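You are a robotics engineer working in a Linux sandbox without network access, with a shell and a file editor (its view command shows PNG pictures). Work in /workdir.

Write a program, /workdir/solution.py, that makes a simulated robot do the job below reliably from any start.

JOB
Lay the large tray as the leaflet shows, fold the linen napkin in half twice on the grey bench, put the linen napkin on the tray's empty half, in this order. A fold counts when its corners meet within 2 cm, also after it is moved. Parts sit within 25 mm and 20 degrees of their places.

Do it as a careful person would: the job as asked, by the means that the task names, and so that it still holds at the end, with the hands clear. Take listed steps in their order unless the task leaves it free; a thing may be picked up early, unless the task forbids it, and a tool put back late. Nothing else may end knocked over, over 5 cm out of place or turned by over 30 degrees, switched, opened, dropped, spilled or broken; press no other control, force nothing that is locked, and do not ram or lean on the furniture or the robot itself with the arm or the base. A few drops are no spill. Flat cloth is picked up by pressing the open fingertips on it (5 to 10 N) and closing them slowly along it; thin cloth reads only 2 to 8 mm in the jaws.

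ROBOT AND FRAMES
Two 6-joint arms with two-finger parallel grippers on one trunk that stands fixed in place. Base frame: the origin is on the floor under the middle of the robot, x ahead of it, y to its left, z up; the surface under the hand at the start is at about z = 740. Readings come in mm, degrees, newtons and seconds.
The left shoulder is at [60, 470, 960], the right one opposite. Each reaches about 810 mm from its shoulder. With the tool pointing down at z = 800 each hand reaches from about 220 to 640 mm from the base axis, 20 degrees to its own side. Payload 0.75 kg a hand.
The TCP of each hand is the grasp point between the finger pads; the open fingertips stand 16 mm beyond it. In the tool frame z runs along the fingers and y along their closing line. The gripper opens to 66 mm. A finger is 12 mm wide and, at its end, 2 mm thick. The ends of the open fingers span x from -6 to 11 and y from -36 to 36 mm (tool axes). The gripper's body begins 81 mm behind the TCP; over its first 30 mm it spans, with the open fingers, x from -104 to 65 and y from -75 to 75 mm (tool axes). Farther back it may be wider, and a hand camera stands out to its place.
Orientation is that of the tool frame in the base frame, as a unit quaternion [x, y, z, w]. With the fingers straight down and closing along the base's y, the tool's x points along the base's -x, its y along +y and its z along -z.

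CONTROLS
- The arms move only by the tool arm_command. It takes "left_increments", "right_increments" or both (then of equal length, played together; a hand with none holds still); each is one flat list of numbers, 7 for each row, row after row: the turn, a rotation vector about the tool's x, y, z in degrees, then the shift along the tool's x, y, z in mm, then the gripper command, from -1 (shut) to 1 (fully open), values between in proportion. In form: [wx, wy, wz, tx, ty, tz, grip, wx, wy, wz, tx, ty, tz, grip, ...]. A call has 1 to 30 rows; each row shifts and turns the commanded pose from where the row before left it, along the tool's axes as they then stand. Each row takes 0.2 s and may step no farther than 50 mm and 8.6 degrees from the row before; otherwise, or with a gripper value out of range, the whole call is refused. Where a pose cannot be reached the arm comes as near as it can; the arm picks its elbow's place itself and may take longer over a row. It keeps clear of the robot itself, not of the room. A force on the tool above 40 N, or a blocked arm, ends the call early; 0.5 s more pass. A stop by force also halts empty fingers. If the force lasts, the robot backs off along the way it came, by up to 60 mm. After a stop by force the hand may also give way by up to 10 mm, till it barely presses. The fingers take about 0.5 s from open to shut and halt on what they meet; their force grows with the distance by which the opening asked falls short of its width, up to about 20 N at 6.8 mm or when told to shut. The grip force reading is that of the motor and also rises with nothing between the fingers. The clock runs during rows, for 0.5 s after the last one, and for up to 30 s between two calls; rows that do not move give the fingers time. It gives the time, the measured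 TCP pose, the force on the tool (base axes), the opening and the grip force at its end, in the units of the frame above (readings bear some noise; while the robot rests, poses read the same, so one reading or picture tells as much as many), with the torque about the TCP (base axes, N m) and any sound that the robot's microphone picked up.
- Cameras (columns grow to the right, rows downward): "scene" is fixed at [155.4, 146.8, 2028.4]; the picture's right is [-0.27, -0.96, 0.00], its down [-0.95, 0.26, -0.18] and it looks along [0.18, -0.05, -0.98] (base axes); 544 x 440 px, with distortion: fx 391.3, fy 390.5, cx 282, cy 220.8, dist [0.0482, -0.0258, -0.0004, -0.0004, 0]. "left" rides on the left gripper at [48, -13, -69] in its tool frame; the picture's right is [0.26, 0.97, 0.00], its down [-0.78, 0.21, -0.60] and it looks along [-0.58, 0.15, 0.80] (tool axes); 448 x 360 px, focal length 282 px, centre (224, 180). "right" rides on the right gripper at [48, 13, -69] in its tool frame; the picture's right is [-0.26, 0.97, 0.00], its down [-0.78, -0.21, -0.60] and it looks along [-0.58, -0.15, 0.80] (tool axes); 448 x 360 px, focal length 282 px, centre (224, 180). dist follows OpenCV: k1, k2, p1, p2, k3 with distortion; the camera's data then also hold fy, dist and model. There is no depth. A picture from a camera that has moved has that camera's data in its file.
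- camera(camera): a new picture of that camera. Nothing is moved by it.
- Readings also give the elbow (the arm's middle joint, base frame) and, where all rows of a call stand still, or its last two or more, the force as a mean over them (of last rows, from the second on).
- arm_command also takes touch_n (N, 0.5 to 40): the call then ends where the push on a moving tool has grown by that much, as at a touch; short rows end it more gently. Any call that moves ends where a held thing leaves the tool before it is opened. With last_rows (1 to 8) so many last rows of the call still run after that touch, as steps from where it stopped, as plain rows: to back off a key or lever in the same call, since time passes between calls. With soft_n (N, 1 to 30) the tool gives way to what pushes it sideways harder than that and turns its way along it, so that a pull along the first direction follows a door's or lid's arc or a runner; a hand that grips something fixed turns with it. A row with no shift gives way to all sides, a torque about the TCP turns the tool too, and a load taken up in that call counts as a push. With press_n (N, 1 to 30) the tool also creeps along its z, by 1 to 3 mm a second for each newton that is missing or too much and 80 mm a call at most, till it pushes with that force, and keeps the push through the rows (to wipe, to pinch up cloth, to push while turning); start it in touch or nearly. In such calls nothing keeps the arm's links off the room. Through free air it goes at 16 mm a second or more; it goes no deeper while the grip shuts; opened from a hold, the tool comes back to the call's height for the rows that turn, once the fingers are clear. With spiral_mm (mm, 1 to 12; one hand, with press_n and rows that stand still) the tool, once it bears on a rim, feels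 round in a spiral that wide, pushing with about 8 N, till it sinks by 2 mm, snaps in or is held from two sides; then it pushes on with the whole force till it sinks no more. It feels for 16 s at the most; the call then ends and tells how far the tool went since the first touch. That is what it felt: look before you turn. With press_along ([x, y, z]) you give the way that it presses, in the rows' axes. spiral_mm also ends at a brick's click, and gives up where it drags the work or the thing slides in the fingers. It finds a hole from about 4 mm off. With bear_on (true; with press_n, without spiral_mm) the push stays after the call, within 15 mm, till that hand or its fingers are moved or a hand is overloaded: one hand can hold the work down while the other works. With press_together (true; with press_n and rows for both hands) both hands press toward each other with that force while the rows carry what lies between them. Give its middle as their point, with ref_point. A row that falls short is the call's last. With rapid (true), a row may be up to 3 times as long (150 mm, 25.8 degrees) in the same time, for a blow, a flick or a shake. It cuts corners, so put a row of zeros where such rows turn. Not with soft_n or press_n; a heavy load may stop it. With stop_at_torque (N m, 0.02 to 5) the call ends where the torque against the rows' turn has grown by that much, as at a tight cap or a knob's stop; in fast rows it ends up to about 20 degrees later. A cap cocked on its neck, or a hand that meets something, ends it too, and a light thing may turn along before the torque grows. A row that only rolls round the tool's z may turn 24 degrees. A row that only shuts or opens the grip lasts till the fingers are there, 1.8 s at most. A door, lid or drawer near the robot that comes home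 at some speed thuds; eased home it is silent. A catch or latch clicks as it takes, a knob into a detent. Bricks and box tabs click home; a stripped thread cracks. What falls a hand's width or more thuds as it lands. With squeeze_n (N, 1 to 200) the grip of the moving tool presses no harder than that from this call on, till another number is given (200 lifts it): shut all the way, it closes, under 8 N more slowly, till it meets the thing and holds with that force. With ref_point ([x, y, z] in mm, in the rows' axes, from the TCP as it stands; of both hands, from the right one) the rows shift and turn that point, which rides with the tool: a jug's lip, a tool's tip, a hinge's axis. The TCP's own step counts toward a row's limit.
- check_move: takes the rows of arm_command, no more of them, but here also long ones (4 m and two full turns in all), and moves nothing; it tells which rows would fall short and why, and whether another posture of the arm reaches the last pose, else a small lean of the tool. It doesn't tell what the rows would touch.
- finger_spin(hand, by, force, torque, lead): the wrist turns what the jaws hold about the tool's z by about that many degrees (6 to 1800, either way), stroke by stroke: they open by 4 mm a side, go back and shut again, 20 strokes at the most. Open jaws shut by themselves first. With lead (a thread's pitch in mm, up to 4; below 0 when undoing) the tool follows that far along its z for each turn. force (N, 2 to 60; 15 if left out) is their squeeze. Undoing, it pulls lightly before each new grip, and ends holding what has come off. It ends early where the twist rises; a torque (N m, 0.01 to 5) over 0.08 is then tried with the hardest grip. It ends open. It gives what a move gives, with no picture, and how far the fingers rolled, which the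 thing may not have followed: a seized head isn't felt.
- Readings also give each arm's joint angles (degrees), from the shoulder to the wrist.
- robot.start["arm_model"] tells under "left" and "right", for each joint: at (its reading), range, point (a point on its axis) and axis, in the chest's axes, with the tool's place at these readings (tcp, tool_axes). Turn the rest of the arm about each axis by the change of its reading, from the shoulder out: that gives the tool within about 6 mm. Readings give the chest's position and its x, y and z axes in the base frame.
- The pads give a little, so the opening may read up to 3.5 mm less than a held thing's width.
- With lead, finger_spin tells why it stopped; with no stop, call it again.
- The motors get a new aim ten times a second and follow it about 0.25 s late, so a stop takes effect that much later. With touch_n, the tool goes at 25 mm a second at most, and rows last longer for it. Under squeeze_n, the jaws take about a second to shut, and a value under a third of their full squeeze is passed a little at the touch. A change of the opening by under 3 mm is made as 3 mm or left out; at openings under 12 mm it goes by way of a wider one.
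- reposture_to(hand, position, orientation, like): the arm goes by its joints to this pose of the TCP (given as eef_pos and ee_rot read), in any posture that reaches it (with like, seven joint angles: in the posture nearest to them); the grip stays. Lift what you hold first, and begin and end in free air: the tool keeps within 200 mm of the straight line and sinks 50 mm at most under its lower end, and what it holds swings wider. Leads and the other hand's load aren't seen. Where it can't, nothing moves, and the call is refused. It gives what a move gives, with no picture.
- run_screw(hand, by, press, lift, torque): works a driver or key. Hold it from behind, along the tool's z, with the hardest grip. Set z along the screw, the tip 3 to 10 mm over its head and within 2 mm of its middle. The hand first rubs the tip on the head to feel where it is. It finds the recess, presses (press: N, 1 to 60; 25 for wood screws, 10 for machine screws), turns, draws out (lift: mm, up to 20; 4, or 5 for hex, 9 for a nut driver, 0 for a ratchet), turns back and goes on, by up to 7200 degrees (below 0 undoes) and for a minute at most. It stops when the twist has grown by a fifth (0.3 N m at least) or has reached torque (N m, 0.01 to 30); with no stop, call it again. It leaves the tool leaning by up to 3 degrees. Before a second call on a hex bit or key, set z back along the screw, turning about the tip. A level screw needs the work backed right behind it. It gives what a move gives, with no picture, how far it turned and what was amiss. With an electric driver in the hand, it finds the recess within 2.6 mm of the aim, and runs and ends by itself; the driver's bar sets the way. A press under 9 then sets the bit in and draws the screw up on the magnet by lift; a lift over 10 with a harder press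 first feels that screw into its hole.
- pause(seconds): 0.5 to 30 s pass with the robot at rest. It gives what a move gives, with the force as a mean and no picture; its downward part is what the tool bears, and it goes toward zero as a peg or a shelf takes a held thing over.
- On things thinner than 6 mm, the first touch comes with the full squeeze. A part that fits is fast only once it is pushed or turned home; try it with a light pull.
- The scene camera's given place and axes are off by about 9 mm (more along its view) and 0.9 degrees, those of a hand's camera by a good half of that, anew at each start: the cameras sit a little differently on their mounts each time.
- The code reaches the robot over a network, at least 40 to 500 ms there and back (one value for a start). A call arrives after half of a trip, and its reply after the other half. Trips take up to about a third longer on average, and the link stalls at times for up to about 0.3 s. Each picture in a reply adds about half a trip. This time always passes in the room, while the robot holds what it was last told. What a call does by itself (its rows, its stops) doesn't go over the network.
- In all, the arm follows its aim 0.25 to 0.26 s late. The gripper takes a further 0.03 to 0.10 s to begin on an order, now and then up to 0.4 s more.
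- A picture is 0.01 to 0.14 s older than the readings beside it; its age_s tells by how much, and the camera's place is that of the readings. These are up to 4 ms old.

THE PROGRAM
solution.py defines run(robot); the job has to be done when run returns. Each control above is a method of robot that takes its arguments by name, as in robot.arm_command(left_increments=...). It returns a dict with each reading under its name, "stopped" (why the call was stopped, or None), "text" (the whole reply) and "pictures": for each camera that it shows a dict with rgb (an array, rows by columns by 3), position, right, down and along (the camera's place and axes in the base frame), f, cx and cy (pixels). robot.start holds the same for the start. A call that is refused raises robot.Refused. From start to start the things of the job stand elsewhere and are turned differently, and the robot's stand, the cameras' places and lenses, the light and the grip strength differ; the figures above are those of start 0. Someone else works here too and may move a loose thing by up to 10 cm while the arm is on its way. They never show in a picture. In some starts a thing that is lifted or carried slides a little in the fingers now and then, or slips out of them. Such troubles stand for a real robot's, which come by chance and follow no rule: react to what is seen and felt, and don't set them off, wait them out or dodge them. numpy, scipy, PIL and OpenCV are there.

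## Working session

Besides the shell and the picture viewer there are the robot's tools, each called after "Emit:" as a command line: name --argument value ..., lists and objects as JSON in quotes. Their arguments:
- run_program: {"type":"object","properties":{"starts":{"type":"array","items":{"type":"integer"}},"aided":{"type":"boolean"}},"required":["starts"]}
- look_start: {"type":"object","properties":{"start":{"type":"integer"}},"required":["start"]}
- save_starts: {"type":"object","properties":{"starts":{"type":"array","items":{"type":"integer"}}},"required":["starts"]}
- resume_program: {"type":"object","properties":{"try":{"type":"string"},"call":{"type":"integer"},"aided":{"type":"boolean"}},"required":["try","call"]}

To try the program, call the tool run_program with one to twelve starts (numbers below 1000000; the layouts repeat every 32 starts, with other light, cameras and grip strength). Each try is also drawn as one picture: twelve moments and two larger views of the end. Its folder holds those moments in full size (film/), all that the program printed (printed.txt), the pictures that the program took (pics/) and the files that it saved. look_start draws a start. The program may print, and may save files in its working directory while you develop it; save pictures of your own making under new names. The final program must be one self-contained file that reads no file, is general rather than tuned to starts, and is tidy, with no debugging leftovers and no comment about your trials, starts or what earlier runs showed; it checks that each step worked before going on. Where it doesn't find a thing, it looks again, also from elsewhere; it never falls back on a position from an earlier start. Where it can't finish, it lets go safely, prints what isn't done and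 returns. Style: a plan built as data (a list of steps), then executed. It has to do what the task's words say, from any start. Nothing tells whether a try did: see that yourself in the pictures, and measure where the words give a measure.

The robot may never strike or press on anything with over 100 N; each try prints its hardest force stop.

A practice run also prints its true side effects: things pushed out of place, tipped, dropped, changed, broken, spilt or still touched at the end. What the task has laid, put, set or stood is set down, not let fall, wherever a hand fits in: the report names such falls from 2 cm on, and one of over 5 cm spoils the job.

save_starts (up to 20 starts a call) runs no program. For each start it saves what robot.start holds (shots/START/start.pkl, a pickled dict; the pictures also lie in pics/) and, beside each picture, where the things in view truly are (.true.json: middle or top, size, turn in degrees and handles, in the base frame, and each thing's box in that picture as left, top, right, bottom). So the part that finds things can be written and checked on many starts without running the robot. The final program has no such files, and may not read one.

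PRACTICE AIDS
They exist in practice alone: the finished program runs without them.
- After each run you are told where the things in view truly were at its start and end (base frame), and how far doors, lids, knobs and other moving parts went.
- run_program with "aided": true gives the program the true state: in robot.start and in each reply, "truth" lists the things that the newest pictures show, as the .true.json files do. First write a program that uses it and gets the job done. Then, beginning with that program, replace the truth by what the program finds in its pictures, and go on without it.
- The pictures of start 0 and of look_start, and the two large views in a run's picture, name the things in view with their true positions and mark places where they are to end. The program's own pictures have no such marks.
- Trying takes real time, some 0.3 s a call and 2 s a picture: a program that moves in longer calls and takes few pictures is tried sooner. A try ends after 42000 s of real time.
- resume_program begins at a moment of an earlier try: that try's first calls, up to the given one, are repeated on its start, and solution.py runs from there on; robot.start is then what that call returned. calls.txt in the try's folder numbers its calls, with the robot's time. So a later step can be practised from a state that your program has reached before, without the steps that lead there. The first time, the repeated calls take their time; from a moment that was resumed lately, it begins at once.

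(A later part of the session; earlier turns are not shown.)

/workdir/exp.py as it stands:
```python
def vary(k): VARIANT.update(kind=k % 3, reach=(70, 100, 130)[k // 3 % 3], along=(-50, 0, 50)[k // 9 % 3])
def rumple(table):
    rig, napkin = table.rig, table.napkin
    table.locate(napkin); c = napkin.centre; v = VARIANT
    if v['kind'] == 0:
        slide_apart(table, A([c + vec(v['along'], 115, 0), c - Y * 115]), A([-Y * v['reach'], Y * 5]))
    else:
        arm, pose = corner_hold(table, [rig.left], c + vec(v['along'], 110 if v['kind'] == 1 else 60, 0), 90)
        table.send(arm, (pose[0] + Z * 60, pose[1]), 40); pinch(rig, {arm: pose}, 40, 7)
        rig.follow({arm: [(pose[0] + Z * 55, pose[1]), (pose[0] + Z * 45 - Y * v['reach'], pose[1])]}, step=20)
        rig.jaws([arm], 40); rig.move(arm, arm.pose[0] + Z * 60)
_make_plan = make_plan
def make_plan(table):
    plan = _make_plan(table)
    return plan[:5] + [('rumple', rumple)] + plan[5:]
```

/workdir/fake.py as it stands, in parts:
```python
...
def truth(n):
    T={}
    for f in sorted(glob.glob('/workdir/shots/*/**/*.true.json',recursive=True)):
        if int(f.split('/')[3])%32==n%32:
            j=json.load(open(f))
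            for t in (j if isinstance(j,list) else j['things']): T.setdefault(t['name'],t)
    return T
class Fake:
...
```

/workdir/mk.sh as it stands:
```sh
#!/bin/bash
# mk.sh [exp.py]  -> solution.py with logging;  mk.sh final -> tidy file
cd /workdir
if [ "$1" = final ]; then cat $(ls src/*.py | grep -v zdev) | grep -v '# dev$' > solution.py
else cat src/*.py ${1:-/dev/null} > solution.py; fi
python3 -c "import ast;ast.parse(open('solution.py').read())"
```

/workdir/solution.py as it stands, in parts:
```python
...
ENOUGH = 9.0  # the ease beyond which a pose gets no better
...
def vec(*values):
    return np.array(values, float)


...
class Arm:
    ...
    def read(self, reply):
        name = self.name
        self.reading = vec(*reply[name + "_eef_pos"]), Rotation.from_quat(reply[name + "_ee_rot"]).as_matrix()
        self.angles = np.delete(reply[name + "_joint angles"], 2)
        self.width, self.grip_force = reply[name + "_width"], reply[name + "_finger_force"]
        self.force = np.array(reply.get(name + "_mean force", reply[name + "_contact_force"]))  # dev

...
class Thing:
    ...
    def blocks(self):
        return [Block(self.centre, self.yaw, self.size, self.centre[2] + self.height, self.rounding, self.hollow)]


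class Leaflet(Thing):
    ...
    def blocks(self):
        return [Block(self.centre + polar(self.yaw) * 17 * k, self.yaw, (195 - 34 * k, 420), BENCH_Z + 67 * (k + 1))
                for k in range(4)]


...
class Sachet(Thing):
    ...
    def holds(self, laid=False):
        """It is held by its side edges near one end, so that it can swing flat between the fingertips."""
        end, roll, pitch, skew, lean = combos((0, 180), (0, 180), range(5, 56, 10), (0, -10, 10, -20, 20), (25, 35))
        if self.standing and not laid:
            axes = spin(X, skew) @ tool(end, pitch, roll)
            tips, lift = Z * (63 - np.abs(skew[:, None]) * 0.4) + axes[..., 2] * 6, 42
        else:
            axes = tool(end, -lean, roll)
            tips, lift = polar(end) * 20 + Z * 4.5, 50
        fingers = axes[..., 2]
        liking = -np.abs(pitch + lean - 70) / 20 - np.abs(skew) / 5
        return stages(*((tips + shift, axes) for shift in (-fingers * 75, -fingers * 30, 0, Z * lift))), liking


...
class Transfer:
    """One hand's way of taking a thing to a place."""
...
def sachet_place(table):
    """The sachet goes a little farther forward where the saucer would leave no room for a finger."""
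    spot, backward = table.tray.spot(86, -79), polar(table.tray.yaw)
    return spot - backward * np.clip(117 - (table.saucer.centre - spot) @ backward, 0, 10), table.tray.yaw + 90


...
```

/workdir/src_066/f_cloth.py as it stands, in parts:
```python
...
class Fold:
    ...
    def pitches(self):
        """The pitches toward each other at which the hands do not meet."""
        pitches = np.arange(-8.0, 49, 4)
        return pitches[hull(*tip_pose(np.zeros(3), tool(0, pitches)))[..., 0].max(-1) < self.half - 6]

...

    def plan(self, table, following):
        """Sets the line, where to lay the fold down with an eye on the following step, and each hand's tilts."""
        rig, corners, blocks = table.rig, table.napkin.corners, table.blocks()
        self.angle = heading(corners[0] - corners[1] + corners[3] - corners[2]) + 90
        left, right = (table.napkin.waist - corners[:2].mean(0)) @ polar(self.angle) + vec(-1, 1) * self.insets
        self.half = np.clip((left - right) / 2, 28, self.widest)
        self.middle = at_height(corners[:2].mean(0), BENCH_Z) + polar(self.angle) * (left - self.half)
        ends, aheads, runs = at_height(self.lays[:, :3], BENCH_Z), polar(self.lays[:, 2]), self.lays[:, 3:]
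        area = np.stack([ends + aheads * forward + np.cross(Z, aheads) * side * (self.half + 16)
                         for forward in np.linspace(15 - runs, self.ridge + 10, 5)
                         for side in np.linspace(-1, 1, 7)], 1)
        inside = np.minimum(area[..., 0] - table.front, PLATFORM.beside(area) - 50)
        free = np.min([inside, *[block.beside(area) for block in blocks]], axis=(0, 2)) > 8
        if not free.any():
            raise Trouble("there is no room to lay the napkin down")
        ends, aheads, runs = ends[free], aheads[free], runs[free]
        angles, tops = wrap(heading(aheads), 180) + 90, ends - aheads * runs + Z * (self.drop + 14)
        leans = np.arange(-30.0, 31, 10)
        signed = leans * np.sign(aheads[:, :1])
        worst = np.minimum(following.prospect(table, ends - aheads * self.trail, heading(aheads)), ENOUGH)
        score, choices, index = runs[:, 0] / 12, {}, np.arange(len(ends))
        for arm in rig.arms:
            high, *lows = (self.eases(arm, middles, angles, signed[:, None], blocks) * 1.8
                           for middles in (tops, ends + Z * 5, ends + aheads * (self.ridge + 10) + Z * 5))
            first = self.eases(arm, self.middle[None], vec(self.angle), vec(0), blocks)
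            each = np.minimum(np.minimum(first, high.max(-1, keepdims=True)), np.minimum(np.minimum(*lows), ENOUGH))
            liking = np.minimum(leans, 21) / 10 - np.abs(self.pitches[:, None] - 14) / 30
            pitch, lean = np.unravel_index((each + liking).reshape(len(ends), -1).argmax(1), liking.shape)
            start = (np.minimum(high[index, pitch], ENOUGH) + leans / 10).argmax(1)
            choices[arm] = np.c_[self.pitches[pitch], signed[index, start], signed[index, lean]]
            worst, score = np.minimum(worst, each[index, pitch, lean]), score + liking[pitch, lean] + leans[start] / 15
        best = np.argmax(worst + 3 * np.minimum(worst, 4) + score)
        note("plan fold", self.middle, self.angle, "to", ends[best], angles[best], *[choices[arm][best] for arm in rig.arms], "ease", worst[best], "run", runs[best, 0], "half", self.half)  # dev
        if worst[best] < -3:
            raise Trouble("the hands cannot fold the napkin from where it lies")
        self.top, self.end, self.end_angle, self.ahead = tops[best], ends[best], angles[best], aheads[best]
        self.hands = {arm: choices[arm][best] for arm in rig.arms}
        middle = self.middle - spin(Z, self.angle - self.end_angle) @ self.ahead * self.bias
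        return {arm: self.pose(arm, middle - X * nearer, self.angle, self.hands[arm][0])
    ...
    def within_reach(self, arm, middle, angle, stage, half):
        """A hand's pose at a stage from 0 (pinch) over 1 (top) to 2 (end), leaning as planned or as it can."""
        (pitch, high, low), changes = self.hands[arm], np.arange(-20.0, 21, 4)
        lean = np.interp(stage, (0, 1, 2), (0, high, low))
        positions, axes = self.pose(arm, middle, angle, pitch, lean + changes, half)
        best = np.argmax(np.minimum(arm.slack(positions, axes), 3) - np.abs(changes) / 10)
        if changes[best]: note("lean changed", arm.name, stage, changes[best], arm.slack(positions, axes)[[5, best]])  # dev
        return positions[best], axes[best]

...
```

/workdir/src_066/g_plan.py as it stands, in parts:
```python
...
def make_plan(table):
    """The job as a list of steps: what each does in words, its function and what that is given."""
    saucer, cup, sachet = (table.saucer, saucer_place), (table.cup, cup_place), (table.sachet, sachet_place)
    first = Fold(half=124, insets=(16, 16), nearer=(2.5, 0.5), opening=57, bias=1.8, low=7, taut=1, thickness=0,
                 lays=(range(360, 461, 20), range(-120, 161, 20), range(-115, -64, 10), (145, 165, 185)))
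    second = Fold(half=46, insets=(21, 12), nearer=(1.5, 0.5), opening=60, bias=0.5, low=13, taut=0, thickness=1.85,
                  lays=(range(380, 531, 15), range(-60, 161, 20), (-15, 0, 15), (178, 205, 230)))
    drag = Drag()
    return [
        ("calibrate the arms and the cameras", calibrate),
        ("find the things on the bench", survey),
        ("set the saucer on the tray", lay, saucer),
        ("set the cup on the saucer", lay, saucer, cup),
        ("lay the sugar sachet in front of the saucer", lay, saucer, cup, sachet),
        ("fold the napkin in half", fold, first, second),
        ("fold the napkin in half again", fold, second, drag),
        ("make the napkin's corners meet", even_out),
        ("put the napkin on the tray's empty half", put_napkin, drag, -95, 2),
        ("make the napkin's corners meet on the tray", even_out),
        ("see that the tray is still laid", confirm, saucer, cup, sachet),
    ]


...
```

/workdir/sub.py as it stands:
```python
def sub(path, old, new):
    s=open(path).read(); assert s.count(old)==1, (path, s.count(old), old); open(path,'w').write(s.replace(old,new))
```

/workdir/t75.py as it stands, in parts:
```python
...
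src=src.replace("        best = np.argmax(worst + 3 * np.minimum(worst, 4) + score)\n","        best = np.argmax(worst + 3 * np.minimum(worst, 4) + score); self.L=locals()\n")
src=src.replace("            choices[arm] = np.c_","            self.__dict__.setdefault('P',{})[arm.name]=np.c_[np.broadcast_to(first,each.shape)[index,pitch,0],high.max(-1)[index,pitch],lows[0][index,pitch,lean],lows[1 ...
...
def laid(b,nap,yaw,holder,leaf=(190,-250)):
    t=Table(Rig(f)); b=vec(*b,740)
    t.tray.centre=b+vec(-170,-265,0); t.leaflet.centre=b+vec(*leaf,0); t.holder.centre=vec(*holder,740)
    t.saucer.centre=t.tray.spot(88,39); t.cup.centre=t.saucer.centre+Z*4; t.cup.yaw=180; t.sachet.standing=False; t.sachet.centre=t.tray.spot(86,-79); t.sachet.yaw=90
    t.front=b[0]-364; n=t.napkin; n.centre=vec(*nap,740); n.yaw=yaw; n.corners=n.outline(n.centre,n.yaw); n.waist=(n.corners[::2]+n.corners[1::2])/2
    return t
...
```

```bash
cd /workdir && cp -r src src_067pre && python3 - <<'EOF'
from sub import sub
p='src/f_cloth.py'
sub(p,"""        leans = np.arange(-30.0, 31, 10)
        signed = leans * np.sign(aheads[:, :1])
""","""        leans = np.arange(-40.0, 41, 10)
        signed, strain = leans * np.sign(aheads[:, :1]), 8.0 * (np.abs(leans) > 30)
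""")
sub(p,"""            first = self.eases(arm, self.middle[None], vec(self.angle), vec(0), blocks)
            each = np.minimum(np.minimum(first, high.max(-1, keepdims=True)), np.minimum(np.minimum(*lows), ENOUGH))
            liking = np.minimum(leans, 21) / 10 - np.abs(self.pitches[:, None] - 14) / 30
            pitch, lean = np.unravel_index((each + liking).reshape(len(ends), -1).argmax(1), liking.shape)
            start = (np.minimum(high[index, pitch], ENOUGH) + leans / 10).argmax(1)
            choices[arm] = np.c_[self.pitches[pitch], signed[index, start], signed[index, lean]]
""","""            first, pinched = self.pinches(arm, blocks)
            high, low = np.minimum(high, ENOUGH) - strain, np.minimum(np.minimum(*lows), ENOUGH) - strain
            each = np.minimum(np.minimum(first[:, None], high.max(-1, keepdims=True)), low)
            liking = np.minimum(leans, 21) / 10 - np.abs(self.pitches[:, None] - 14) / 30
            pitch, lean = np.unravel_index((each + liking).reshape(len(ends), -1).argmax(1), liking.shape)
            start = (high[index, pitch] + leans / 10).argmax(1)
            choices[arm] = np.c_[pinched[pitch], self.pitches[pitch], signed[index, start], signed[index, lean]]
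""")
sub(p,"""    def plan(self, table, following):
        \"\"\"Sets the line,""","""    def pinches(self, arm, blocks):
        \"\"\"For each pitch of the later stages, the ease of the pinch and its pitch, which differs where it has to.\"\"\"
        eases = self.eases(arm, self.middle[None], vec(self.angle), vec(0), blocks)[0, :, 0]
        changes = np.abs(self.pitches[:, None] - self.pitches)
        merits = np.where(changes > 0, np.minimum(eases, 5) - changes / 12, eases)
        return merits.max(1), self.pitches[merits.argmax(1)]

    def plan(self, table, following):
        \"\"\"Sets the line,""")
sub(p,"""        (pitch, high, low), changes = self.hands[arm], np.arange(-20.0, 21, 4)
        lean = np.interp(stage, (0, 1, 2), (0, high, low))
""","""        (first, later, high, low), changes = self.hands[arm], np.arange(-20.0, 21, 4)
        pitch, lean = np.interp(stage, (0, 1), (first, later)), np.interp(stage, (0, 1, 2), (0, high, low))
""")
sub('src/g_plan.py',"lays=(range(360, 461, 20), range(-120, 161, 20), range(-115, -64, 10), (145, 165, 185)))","lays=((360, 380, 400, 420, 440, 450, 460, 470), range(-120, 161, 20), range(-115, -64, 10),\n                       (145, 165, 185)))")
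EOF
./mk.sh && cat > t77.py <<'EOF'
import sys,time
from fake import *
G={'__name__':'sol'}; exec(compile(open(sys.argv[1] if len(sys.argv)>1 else 'solution.py').read(),'solution.py','exec'),G)
f=Fake(18,G); globals().update({k:v for k,v in G.items() if k[0]!='_' and k not in('R',)})
exec(open('t75.py').read().split("def laid")[1].split("if __name__")[0].join(["def laid",""]))
for bx,fr in ((660,0),(660,-8),(610,-8),(560,-8)):
  for by in (-250,-200,-150,-100,-50,0,50,100):
   for dn in ((0,0),(35,10)):
    t=laid((bx,by),(bx-160+dn[0],by+100+dn[1]),2,(bx+25,by-100)); t.front+=fr; plan=make_plan(t); first,second=plan[5][2:]
    t0=time.time()
    try: first.plan(t,second)
    except Trouble as e: pass
    print(bx,by,fr,NOTES[-1][10:-10],f'{time.time()-t0:.1f}s')
EOF
python3 t77.py
```

```text
660 -250 0 [ 500. -150.  740.] 92.0 to [460.  80. 740.] 5.0 [ 36.  -4.  10. -30.] [16. 16. 40. 30.] ease -0.62 run 145.0  1.4s
660 -250 0 [ 535. -140.  740.] 92.0 to [460.  80. 740.] 5.0 [ 48.  -4.  10. -30.] [16. 16. 40. 30.] ease -1.68 run 145.0  1.2s
660 -200 0 [ 500. -100.  740.] 92.0 to [460.  80. 740.] 5.0 [ 16.  -4.  10. -30.] [16. 16. 40. 30.] ease -0.62 run 145.0  1.3s
660 -200 0 [535. -90. 740.] 92.0 to [460.  80. 740.] 5.0 [ 28.  -4.  10. -30.] [16. 16. 40. 30.] ease -0.62 run 145.0  1.3s
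660 -150 0 [500. -50. 740.] 92.0 to [460.  80. 740.] 5.0 [  4.  -4.  10. -30.] [16. 16. 40. 30.] ease -0.62 run 145.0  1.4s
660 -150 0 [535. -40. 740.] 92.0 to [460.  80. 740.] 5.0 [ 12.  -4.  10. -30.] [16. 16. 40. 30.] ease -0.62 run 145.0  1.5s
660 -100 0 [500.   0. 740.] 92.0 to [460.  80. 740.] 5.0 [ -4.  -4.  10. -30.] [16. 16. 40. 30.] ease -0.62 run 145.0  1.4s
660 -100 0 [535.  10. 740.] 92.0 to [460.  80. 740.] 5.0 [ -4.  -4.  10. -30.] [16. 16. 40. 30.] ease -0.62 run 145.0  1.4s
660 -50 0 [500.  50. 740.] 92.0 to [460.  80. 740.] 5.0 [ -4.  -4.  10. -30.] [16. 16. 40. 30.] ease -0.62 run 145.0  1.1s
660 -50 0 [535.  60. 740.] 92.0 to [460.  80. 740.] 5.0 [ -4.  -4.  10. -30.] [24. 16. 40. 30.] ease -0.62 run 145.0  1.2s
660 0 0 [500. 100. 740.] 92.0 to [460.  80. 740.] 5.0 [ -4.  -4.  10. -30.] [20. 16. 40. 30.] ease -0.62 run 145.0  1.0s
660 0 0 [535. 110. 740.] 92.0 to [460.  80. 740.] 5.0 [ -4.  -4.  10. -30.] [40. 28. 40. 30.] ease -0.62 run 145.0  1.0s
660 50 0 [500. 150. 740.] 92.0 to [460.  80. 740.] 5.0 [ -4.  -4.  10. -30.] [40. 16. 40. 30.] ease -0.62 run 145.0  0.7s
660 50 0 [535. 160. 740.] 92.0 to [460.  60. 740.] 5.0 [ -4.  -4.  20. -40.] [48. 44. 40. 30.] ease -8.94 run 185.0  0.7s
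660 100 0 [500. 200. 740.] 92.0 to [460.  80. 740.] 5.0 [ -4.  -4.  20. -30.] [48. 40. 40. 30.] ease -7.46 run 165.0  0.4s
660 100 0 [535. 210. 740.] 92.0 to [460.  80. 740.] 5.0 [ -4.  -4.  10. -30.] [ 8.  8. 40. 30.] ease -9.09 run 145.0  0.4s
660 -250 -8 [ 500. -150.  740.] 92.0 to [450.  80. 740.] 5.0 [ 36.  -4.  20. -30.] [12. 12. 40. 30.] ease 1.0 run 145.0  1.6s
660 -250 -8 [ 535. -140.  740.] 92.0 to [450.  80. 740.] 5.0 [ 48.   0.  20. -30.] [32. 32. 40. 30.] ease -1.35 run 165.0  1.5s
660 -200 -8 [ 500. -100.  740.] 92.0 to [450.  80. 740.] 5.0 [ 16.  -4.  20. -30.] [12. 12. 40. 30.] ease 1.0 run 145.0  1.7s
660 -200 -8 [535. -90. 740.] 92.0 to [450.  80. 740.] 5.0 [ 28.  -4.  20. -30.] [12. 12. 40. 30.] ease 1.0 run 145.0  1.7s
660 -150 -8 [500. -50. 740.] 92.0 to [450.  80. 740.] 5.0 [  4.  -4.  20. -30.] [12. 12. 40. 30.] ease 1.0 run 145.0  1.9s
660 -150 -8 [535. -40. 740.] 92.0 to [450.  80. 740.] 5.0 [ 12.  -4.  20. -30.] [12. 12. 40. 30.] ease 1.0 run 145.0  1.8s
660 -100 -8 [500.   0. 740.] 92.0 to [450.  80. 740.] 5.0 [ -4.  -4.  20. -30.] [12. 12. 40. 30.] ease 1.0 run 145.0  1.7s
660 -100 -8 [535.  10. 740.] 92.0 to [450.  80. 740.] 5.0 [ -4.  -4.  20. -30.] [12. 12. 40. 30.] ease 1.0 run 145.0  1.8s
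660 -50 -8 [500.  50. 740.] 92.0 to [450.  80. 740.] 5.0 [ -4.  -4.  20. -30.] [12. 12. 40. 30.] ease 1.0 run 145.0  1.4s
660 -50 -8 [535.  60. 740.] 92.0 to [450.  80. 740.] 5.0 [ -4.  -4.  20. -30.] [24. 12. 40. 30.] ease 1.0 run 145.0  1.5s
660 0 -8 [500. 100. 740.] 92.0 to [450.  80. 740.] 5.0 [ -4.  -4.  20. -30.] [20. 12. 40. 30.] ease 1.0 run 145.0  1.3s
660 0 -8 [535. 110. 740.] 92.0 to [450.  80. 740.] 5.0 [ -4.  -4.  20. -30.] [40. 28. 40. 30.] ease 0.94 run 145.0  1.2s
660 50 -8 [500. 150. 740.] 92.0 to [450.  80. 740.] 5.0 [ -4.  -4.  20. -30.] [40. 12. 40. 30.] ease 1.0 run 145.0  0.9s
660 50 -8 [535. 160. 740.] 92.0 to [460.  60. 740.] 5.0 [ -4.  -4.  20. -40.] [48. 44. 40. 30.] ease -8.94 run 185.0  0.9s
660 100 -8 [500. 200. 740.] 92.0 to [450.  80. 740.] 5.0 [ -4.  -4.  20. -30.] [48. 40. 40. 30.] ease -7.46 run 165.0  0.5s
660 100 -8 [535. 210. 740.] 92.0 to [450.  80. 740.] 5.0 [ -4.  -4.  20. -30.] [ 8.  8. 40. 30.] ease -9.09 run 145.0  0.5s
610 -250 -8 [ 450. -150.  740.] 92.0 to [400. -80. 740.] 155.0 [ 16.   8. -30. -10.] [ -4.  -4. -30. -30.] ease 4.33 run 145.0  4.3s
610 -250 -8 [ 485. -140.  740.] 92.0 to [ 400. -100.  740.] 155.0 [ 24.  12. -30.  -0.] [  0.   0. -30. -20.] ease 4.0 run 145.0  3.8s
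610 -200 -8 [ 450. -100.  740.] 92.0 to [ 400. -120.  740.] 165.0 [  8.   8. -30.  10.] [  0.   0. -30. -20.] ease 9.0 run 145.0  4.3s
610 -200 -8 [485. -90. 740.] 92.0 to [ 400. -120.  740.] 165.0 [ 12.  12. -30.  10.] [  0.   0. -30. -20.] ease 7.96 run 145.0  4.1s
610 -150 -8 [450. -50. 740.] 92.0 to [440.  40. 740.] 15.0 [ -4.  -4.  30. -30.] [12. 12. 30. 30.] ease 7.73 run 185.0  4.4s
610 -150 -8 [485. -40. 740.] 92.0 to [440.  40. 740.] 15.0 [ -4.  -4.  30. -30.] [12. 12. 30. 30.] ease 7.73 run 185.0  4.3s
610 -100 -8 [450.   0. 740.] 92.0 to [440.  40. 740.] 15.0 [ -4.  -4.  30. -30.] [12. 12. 30. 30.] ease 7.73 run 185.0  4.5s
610 -100 -8 [485.  10. 740.] 92.0 to [440.  40. 740.] 15.0 [ -4.  -4.  30. -30.] [12. 12. 30. 30.] ease 7.73 run 185.0  4.3s
610 -50 -8 [450.  50. 740.] 92.0 to [440.  40. 740.] 15.0 [ -4.  -4.  30. -30.] [12. 12. 30. 30.] ease 7.73 run 185.0  4.0s
610 -50 -8 [485.  60. 740.] 92.0 to [440.  40. 740.] 15.0 [ -4.  -4.  30. -30.] [12. 12. 30. 30.] ease 7.73 run 185.0  3.7s
610 0 -8 [450. 100. 740.] 92.0 to [440.  40. 740.] 15.0 [ -4.  -4.  30. -30.] [12. 12. 30. 30.] ease 6.82 run 185.0  3.0s
610 0 -8 [485. 110. 740.] 92.0 to [400.  60. 740.] 5.0 [ -4.  -4.  30. -20.] [20. 20. 30. 20.] ease 6.26 run 165.0  3.1s
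610 50 -8 [450. 150. 740.] 92.0 to [420.  40. 740.] 5.0 [ -4.  -4.  30. -30.] [28. 28. 30. 10.] ease 6.72 run 185.0  2.4s
610 50 -8 [485. 160. 740.] 92.0 to [440.  60. 740.] 15.0 [  0.   0.  30. -30.] [36. 32. 30. 20.] ease 3.42 run 185.0  2.5s
610 100 -8 [450. 200. 740.] 92.0 to [400.  80. 740.] 5.0 [  4.   4.  30. -20.] [40. 24. 30. 20.] ease 2.15 run 145.0  1.7s
610 100 -8 [485. 210. 740.] 92.0 to [440. 100. 740.] 15.0 [  4.   4.  30. -20.] [48. 36. 40. 20.] ease -5.41 run 185.0  1.5s
560 -250 -8 [ 400. -150.  740.] 92.0 to [ 400. -120.  740.] 165.0 [ 12.  12. -30.  20.] [  0.   0. -30. -20.] ease 9.0 run 145.0  4.3s
560 -250 -8 [ 435. -140.  740.] 92.0 to [ 400. -120.  740.] 165.0 [ 12.  12. -30.  10.] [  0.   0. -30. -20.] ease 7.29 run 145.0  3.8s
560 -200 -8 [ 400. -100.  740.] 92.0 to [400.  20. 740.] 5.0 [ -4.  -4.  30. -30.] [12. 12. 30. 20.] ease 9.0 run 185.0  4.5s
560 -200 -8 [435. -90. 740.] 92.0 to [420.  40. 740.] 15.0 [  4.   4.  30. -30.] [12. 12. 30. 30.] ease 9.0 run 165.0  4.2s
560 -150 -8 [400. -50. 740.] 92.0 to [400.  20. 740.] 5.0 [ -4.  -4.  30. -30.] [12. 12. 30. 20.] ease 9.0 run 185.0  5.0s
560 -150 -8 [435. -40. 740.] 92.0 to [400.  20. 740.] 5.0 [ -4.  -4.  30. -30.] [12. 12. 30. 20.] ease 9.0 run 185.0  5.0s
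560 -100 -8 [400.   0. 740.] 92.0 to [400.  20. 740.] 5.0 [ -4.  -4.  30. -30.] [12. 12. 30. 20.] ease 9.0 run 185.0  4.7s
560 -100 -8 [435.  10. 740.] 92.0 to [400.  20. 740.] 5.0 [ -4.  -4.  30. -30.] [12. 12. 30. 20.] ease 9.0 run 185.0  4.7s
560 -50 -8 [400.  50. 740.] 92.0 to [400.  20. 740.] 5.0 [ -4.  -4.  30. -30.] [12. 12. 30. 20.] ease 9.0 run 185.0  3.8s
560 -50 -8 [435.  60. 740.] 92.0 to [400.  20. 740.] 5.0 [ -4.  -4.  30. -30.] [12. 12. 30. 20.] ease 9.0 run 185.0  3.9s
560 0 -8 [400. 100. 740.] 92.0 to [420.  60. 740.] 15.0 [  0.   0.  30. -20.] [12. 12. 30. 30.] ease 7.99 run 165.0  3.1s
560 0 -8 [435. 110. 740.] 92.0 to [420.  60. 740.] 15.0 [  0.   0.  30. -20.] [12. 12. 30. 30.] ease 7.99 run 165.0  3.6s
560 50 -8 [400. 150. 740.] 92.0 to [400.  40. 740.] 5.0 [  0.   0.  30. -30.] [20. 20. 30. 20.] ease 6.76 run 185.0  2.4s
560 50 -8 [435. 160. 740.] 92.0 to [400.  40. 740.] 5.0 [  0.   0.  30. -30.] [20. 20. 30. 20.] ease 6.23 run 185.0  2.4s
560 100 -8 [400. 200. 740.] 92.0 to [400.  80. 740.] 5.0 [  4.   4.  30. -20.] [24. 20. 30. 20.] ease 4.67 run 145.0  1.5s
560 100 -8 [435. 210. 740.] 92.0 to [400.  80. 740.] 5.0 [  4.   4.  30. -20.] [36. 24. 30. 20.] ease 2.77 run 145.0  1.5s
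```

```bash
cd /workdir; ls runs | wc -l; cat runs/066_start18/printed.txt; ls runs/066_start18
```

```text
409
Could not fold the napkin in half: the hands cannot fold the napkin from where it lies.
Not done: fold the napkin in half; fold the napkin in half again; make the napkin's corners meet; put the napkin on the tray's empty half; make the napkin's corners meet on the tray; see that the tray is still laid.
calls.txt
film
film.png
pics
printed.txt
solution.py
```

```bash
cd /workdir && cat > t78.py <<'EOF'
import glob,re,numpy as np
from fake import truth
T={n:truth(n) for n in range(16)}
rows=[]
for f in sorted(glob.glob('runs/*/notes.txt')):
    run=f.split('/')[1]; n=int(run.split('start')[1])
    if n%32>15 or int(run[:3])<29: continue
    L=open(f).read().split('\n'); P=[l for l in L if l.startswith('plan fold') and 'half 12' in l or l.startswith('plan fold') and 'half' not in l]
    if not P: continue
    c0=np.array(T[n%32]['linen napkin']['centre'][:2])
    ms=[np.array([float(x) for x in re.findall(r'-?\d+\.?\d*',p.split(']')[0])][:2]) for p in (P if 'half' in P[0] else P[:1])]
    d=[np.round(m-c0).astype(int).tolist() for m in ms]
    rows.append(run)
    if max(np.hypot(*x) for x in d)>22: print(run,n%32,c0,d)
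print(len(rows))
EOF
python3 t78.py
```

```text
189
```

```bash
cd /workdir && cat > t79.py <<'EOF'
import sys,time
from fake import *
G={'__name__':'sol'}; src=open('solution.py').read()
if len(sys.argv)>1: src=src.replace('range(5, 56, 10)',sys.argv[1])
exec(compile(src,'solution.py','exec'),G)
f=Fake(18,G); globals().update({k:v for k,v in G.items() if k[0]!='_' and k not in('R',)})
exec(open('t75.py').read().split("def laid")[1].split("if __name__")[0].join(["def laid",""]))
for bx in (610,660):
 for by in (-150,-100,-50,0,50,100):
  out=[]
  for dx,dy in ((10,-200),(40,-200),(10,-110),(40,-110),(10,-60),(40,-60),(20,-10)):
   e=[]
   for yaw in (-20,0,20):
    t=laid((bx,by),(bx-160,by+100),2,(bx+dx,by+dy)); s=t.sachet; s.standing=True; s.centre=t.holder.centre; s.yaw=t.holder.yaw=yaw
    goal,gy=sachet_place(t); 
    tr=Transfer(t.rig.right,s,goal,gy+np.arange(0,360,180),t.blocks(s)); e.append(round(tr.ease))
   out.append(f'{bx+dx},{by+dy}:{e}')
  print(bx,by,*out,flush=True)
EOF
python3 t79.py > tmp/s1.txt & python3 t79.py "range(5, 76, 10)" > tmp/s2.txt; wait; cat tmp/s1.txt; echo; cat tmp/s2.txt; python3 - <<'EOF'
from fake import truth
import numpy as np
for n in range(26):
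    T=truth(n); s=T['sugar sachet']; print(n,round(np.hypot(s['centre'][0]-60,s['centre'][1]+470)),round(s['yaw']),end=' | ')
EOF
```

```text
610 -150 620,-350:[4, 4, 4] 650,-350:[4, 4, 4] 620,-260:[4, 4, 4] 650,-260:[4, 4, 4] 620,-210:[4, 4, 4] 650,-210:[4, 4, 4] 630,-160:[4, 4, 4]
610 -100 620,-300:[4, 4, 4] 650,-300:[4, 4, 4] 620,-210:[4, 4, 4] 650,-210:[4, 4, 4] 620,-160:[4, 4, 4] 650,-160:[4, 4, 4] 630,-110:[4, 4, 4]
610 -50 620,-250:[4, 4, 4] 650,-250:[4, 4, 4] 620,-160:[4, 4, 4] 650,-160:[4, 4, 4] 620,-110:[4, 4, 4] 650,-110:[4, 4, 4] 630,-60:[4, 4, 4]
610 0 620,-200:[4, 4, 4] 650,-200:[4, 4, 4] 620,-110:[4, 4, 4] 650,-110:[4, 4, 4] 620,-60:[4, 4, 4] 650,-60:[-3, 4, 4] 630,-10:[-6, 3, 4]
610 50 620,-150:[4, 4, 4] 650,-150:[4, 4, 4] 620,-60:[4, 4, 4] 650,-60:[-3, 4, 4] 620,-10:[-6, 4, 4] 650,-10:[-6, -3, 3] 630,40:[-6, -6, -2]
610 100 620,-100:[4, 4, 4] 650,-100:[4, 4, 4] 620,-10:[-6, 4, 4] 650,-10:[-6, -3, 3] 620,40:[-6, -6, 1] 650,40:[-6, -6, -6] 630,90:[-6, -6, -6]
660 -150 670,-350:[4, 4, 4] 700,-350:[4, 4, 4] 670,-260:[4, 4, 4] 700,-260:[4, 4, 4] 670,-210:[4, 4, 4] 700,-210:[4, 4, 4] 680,-160:[4, 4, 4]
660 -100 670,-300:[4, 4, 4] 700,-300:[4, 4, 4] 670,-210:[4, 4, 4] 700,-210:[4, 4, 4] 670,-160:[4, 4, 4] 700,-160:[4, 4, 4] 680,-110:[2, 4, 4]
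660 -50 670,-250:[4, 4, 4] 700,-250:[4, 4, 4] 670,-160:[4, 4, 4] 700,-160:[4, 4, 4] 670,-110:[4, 4, 4] 700,-110:[-6, 4, 4] 680,-60:[-6, 2, 4]
660 0 670,-200:[4, 4, 4] 700,-200:[4, 4, 4] 670,-110:[4, 4, 4] 700,-110:[-6, 4, 4] 670,-60:[-6, 4, 4] 700,-60:[-6, -6, 0] 680,-10:[-6, -6, -6]
660 50 670,-150:[4, 4, 4] 700,-150:[4, 4, 4] 670,-60:[-6, 4, 4] 700,-60:[-6, -6, 0] 670,-10:[-6, -6, -3] 700,-10:[-6, -6, -6] 680,40:[-6, -6, -6]
660 100 670,-100:[3, 4, 4] 700,-100:[-6, 4, 4] 670,-10:[-6, -6, -3] 700,-10:[-6, -6, -6] 670,40:[-6, -6, -6] 700,40:[-6, -6, -6] 680,90:[-6, -6, -6]

610 -150 620,-350:[4, 4, 4] 650,-350:[4, 4, 4] 620,-260:[4, 4, 4] 650,-260:[4, 4, 4] 620,-210:[4, 4, 4] 650,-210:[4, 4, 4] 630,-160:[4, 4, 4]
610 -100 620,-300:[4, 4, 4] 650,-300:[4, 4, 4] 620,-210:[4, 4, 4] 650,-210:[4, 4, 4] 620,-160:[4, 4, 4] 650,-160:[4, 4, 4] 630,-110:[4, 4, 4]
610 -50 620,-250:[4, 4, 4] 650,-250:[4, 4, 4] 620,-160:[4, 4, 4] 650,-160:[4, 4, 4] 620,-110:[4, 4, 4] 650,-110:[4, 4, 4] 630,-60:[4, 4, 4]
610 0 620,-200:[4, 4, 4] 650,-200:[4, 4, 4] 620,-110:[4, 4, 4] 650,-110:[4, 4, 4] 620,-60:[4, 4, 4] 650,-60:[-3, 4, 4] 630,-10:[-6, 3, 4]
610 50 620,-150:[4, 4, 4] 650,-150:[4, 4, 4] 620,-60:[4, 4, 4] 650,-60:[-3, 4, 4] 620,-10:[-6, 4, 4] 650,-10:[-6, -3, 3] 630,40:[-6, -6, -2]
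610 100 620,-100:[4, 4, 4] 650,-100:[4, 4, 4] 620,-10:[-6, 4, 4] 650,-10:[-6, -3, 3] 620,40:[-6, -6, 1] 650,40:[-6, -6, -6] 630,90:[-6, -6, -6]
660 -150 670,-350:[4, 4, 4] 700,-350:[4, 4, 4] 670,-260:[4, 4, 4] 700,-260:[4, 4, 4] 670,-210:[4, 4, 4] 700,-210:[4, 4, 4] 680,-160:[4, 4, 4]
660 -100 670,-300:[4, 4, 4] 700,-300:[4, 4, 4] 670,-210:[4, 4, 4] 700,-210:[4, 4, 4] 670,-160:[4, 4, 4] 700,-160:[4, 4, 4] 680,-110:[2, 4, 4]
660 -50 670,-250:[4, 4, 4] 700,-250:[4, 4, 4] 670,-160:[4, 4, 4] 700,-160:[4, 4, 4] 670,-110:[4, 4, 4] 700,-110:[-6, 4, 4] 680,-60:[-6, 2, 4]
660 0 670,-200:[4, 4, 4] 700,-200:[4, 4, 4] 670,-110:[4, 4, 4] 700,-110:[-6, 4, 4] 670,-60:[-6, 4, 4] 700,-60:[-6, -6, 0] 680,-10:[-6, -6, -4]
660 50 670,-150:[4, 4, 4] 700,-150:[4, 4, 4] 670,-60:[-6, 4, 4] 700,-60:[-6, -6, 0] 670,-10:[-6, -6, -2] 700,-10:[-6, -6, -6] 680,40:[-6, -6, -6]
660 100 670,-100:[3, 4, 4] 700,-100:[-6, 4, 4] 670,-10:[-6, -6, -2] 700,-10:[-6, -6, -6] 670,40:[-6, -6, -6] 700,40:[-6, -6, -6] 680,90:[-6, -6, -6]
0 533 -78 | 1 586 -95 | 2 604 -84 | 3 657 -113 | 4 602 -92 | 5 631 -66 | 6 597 -76 | 7 581 -80 | 8 601 -106 | 9 621 -75 | 10 575 -88 | 11 565 -94 | 12 587 -81 | 13 618 -103 | 14 531 -71 | 15 663 -87 | 16 624 -82 | 17 594 -100 | 18 701 -75 | 19 606 -87 | 20 604 -83 | 21 686 -88 | 22 577 -99 | 23 569 -123 | 24 616 -83 | 25 604 -82 | 
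```

```bash
cd /workdir && ./mk.sh && python3 dry.py 21 | cut -c1-200
```

```text
21 t 429 calls 170 cpu 7
     plan saucer left [430.   0. 740.] -4.0 ease 10.79 
     plan saucer right [ 529. -453.  748.] 0 ease 8.17 
     plan cup left [430.   0. 740.] 80.0 ease 25.4 
     plan cup right [ 529. -453.  752.] 180.0 ease 9.52 
     plan sugar sachet right [ 411. -451.  748.] 270.0 ease 0.78 
     plan fold [497.  -9. 740.] 92.67 to [460.  80. 740.] 5.0 [ -4.  -4.  10. -30.] [16. 16. 40. 30.] ease -0.34 run 145.0 half 124.0
     lean changed left 2 -8.0 [-0.4  3.4]
     plan fold [456.8 116.9 740. ] 95.0 to [530.  20. 740.] 75.0 [ 36.  36.  30. -20.] [48. 48. 30. 10.] ease 3.6 run 230.0 half 44.5
     plan corner left 30.0 0.0 -90.0 16.0 9.0
     plan corner left 30.0 0.0 -90.0 0.0 9.0
     plan corner left 30.0 0.0 -90.0 16.0 9.0
     plan corner left 30.0 0.0 -90.0 16.0 9.0
     plan corner left 30.0 0.0 -90.0 0.0 9.0
     option taken 7.49 -8.61 0.0
     plan corner right 36.39 0.0 -90.0 16.0 9.0
     plan corner right 36.39 0.0 -90.0 0.0 9.0
     plan corner right 36.39 0.0 -90.0 16.0 9.0
     plan corner right 36.39 0.0 -90.0 16.0 9.0
     plan corner right 36.39 0.0 -90.0 0.0 9.0
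```

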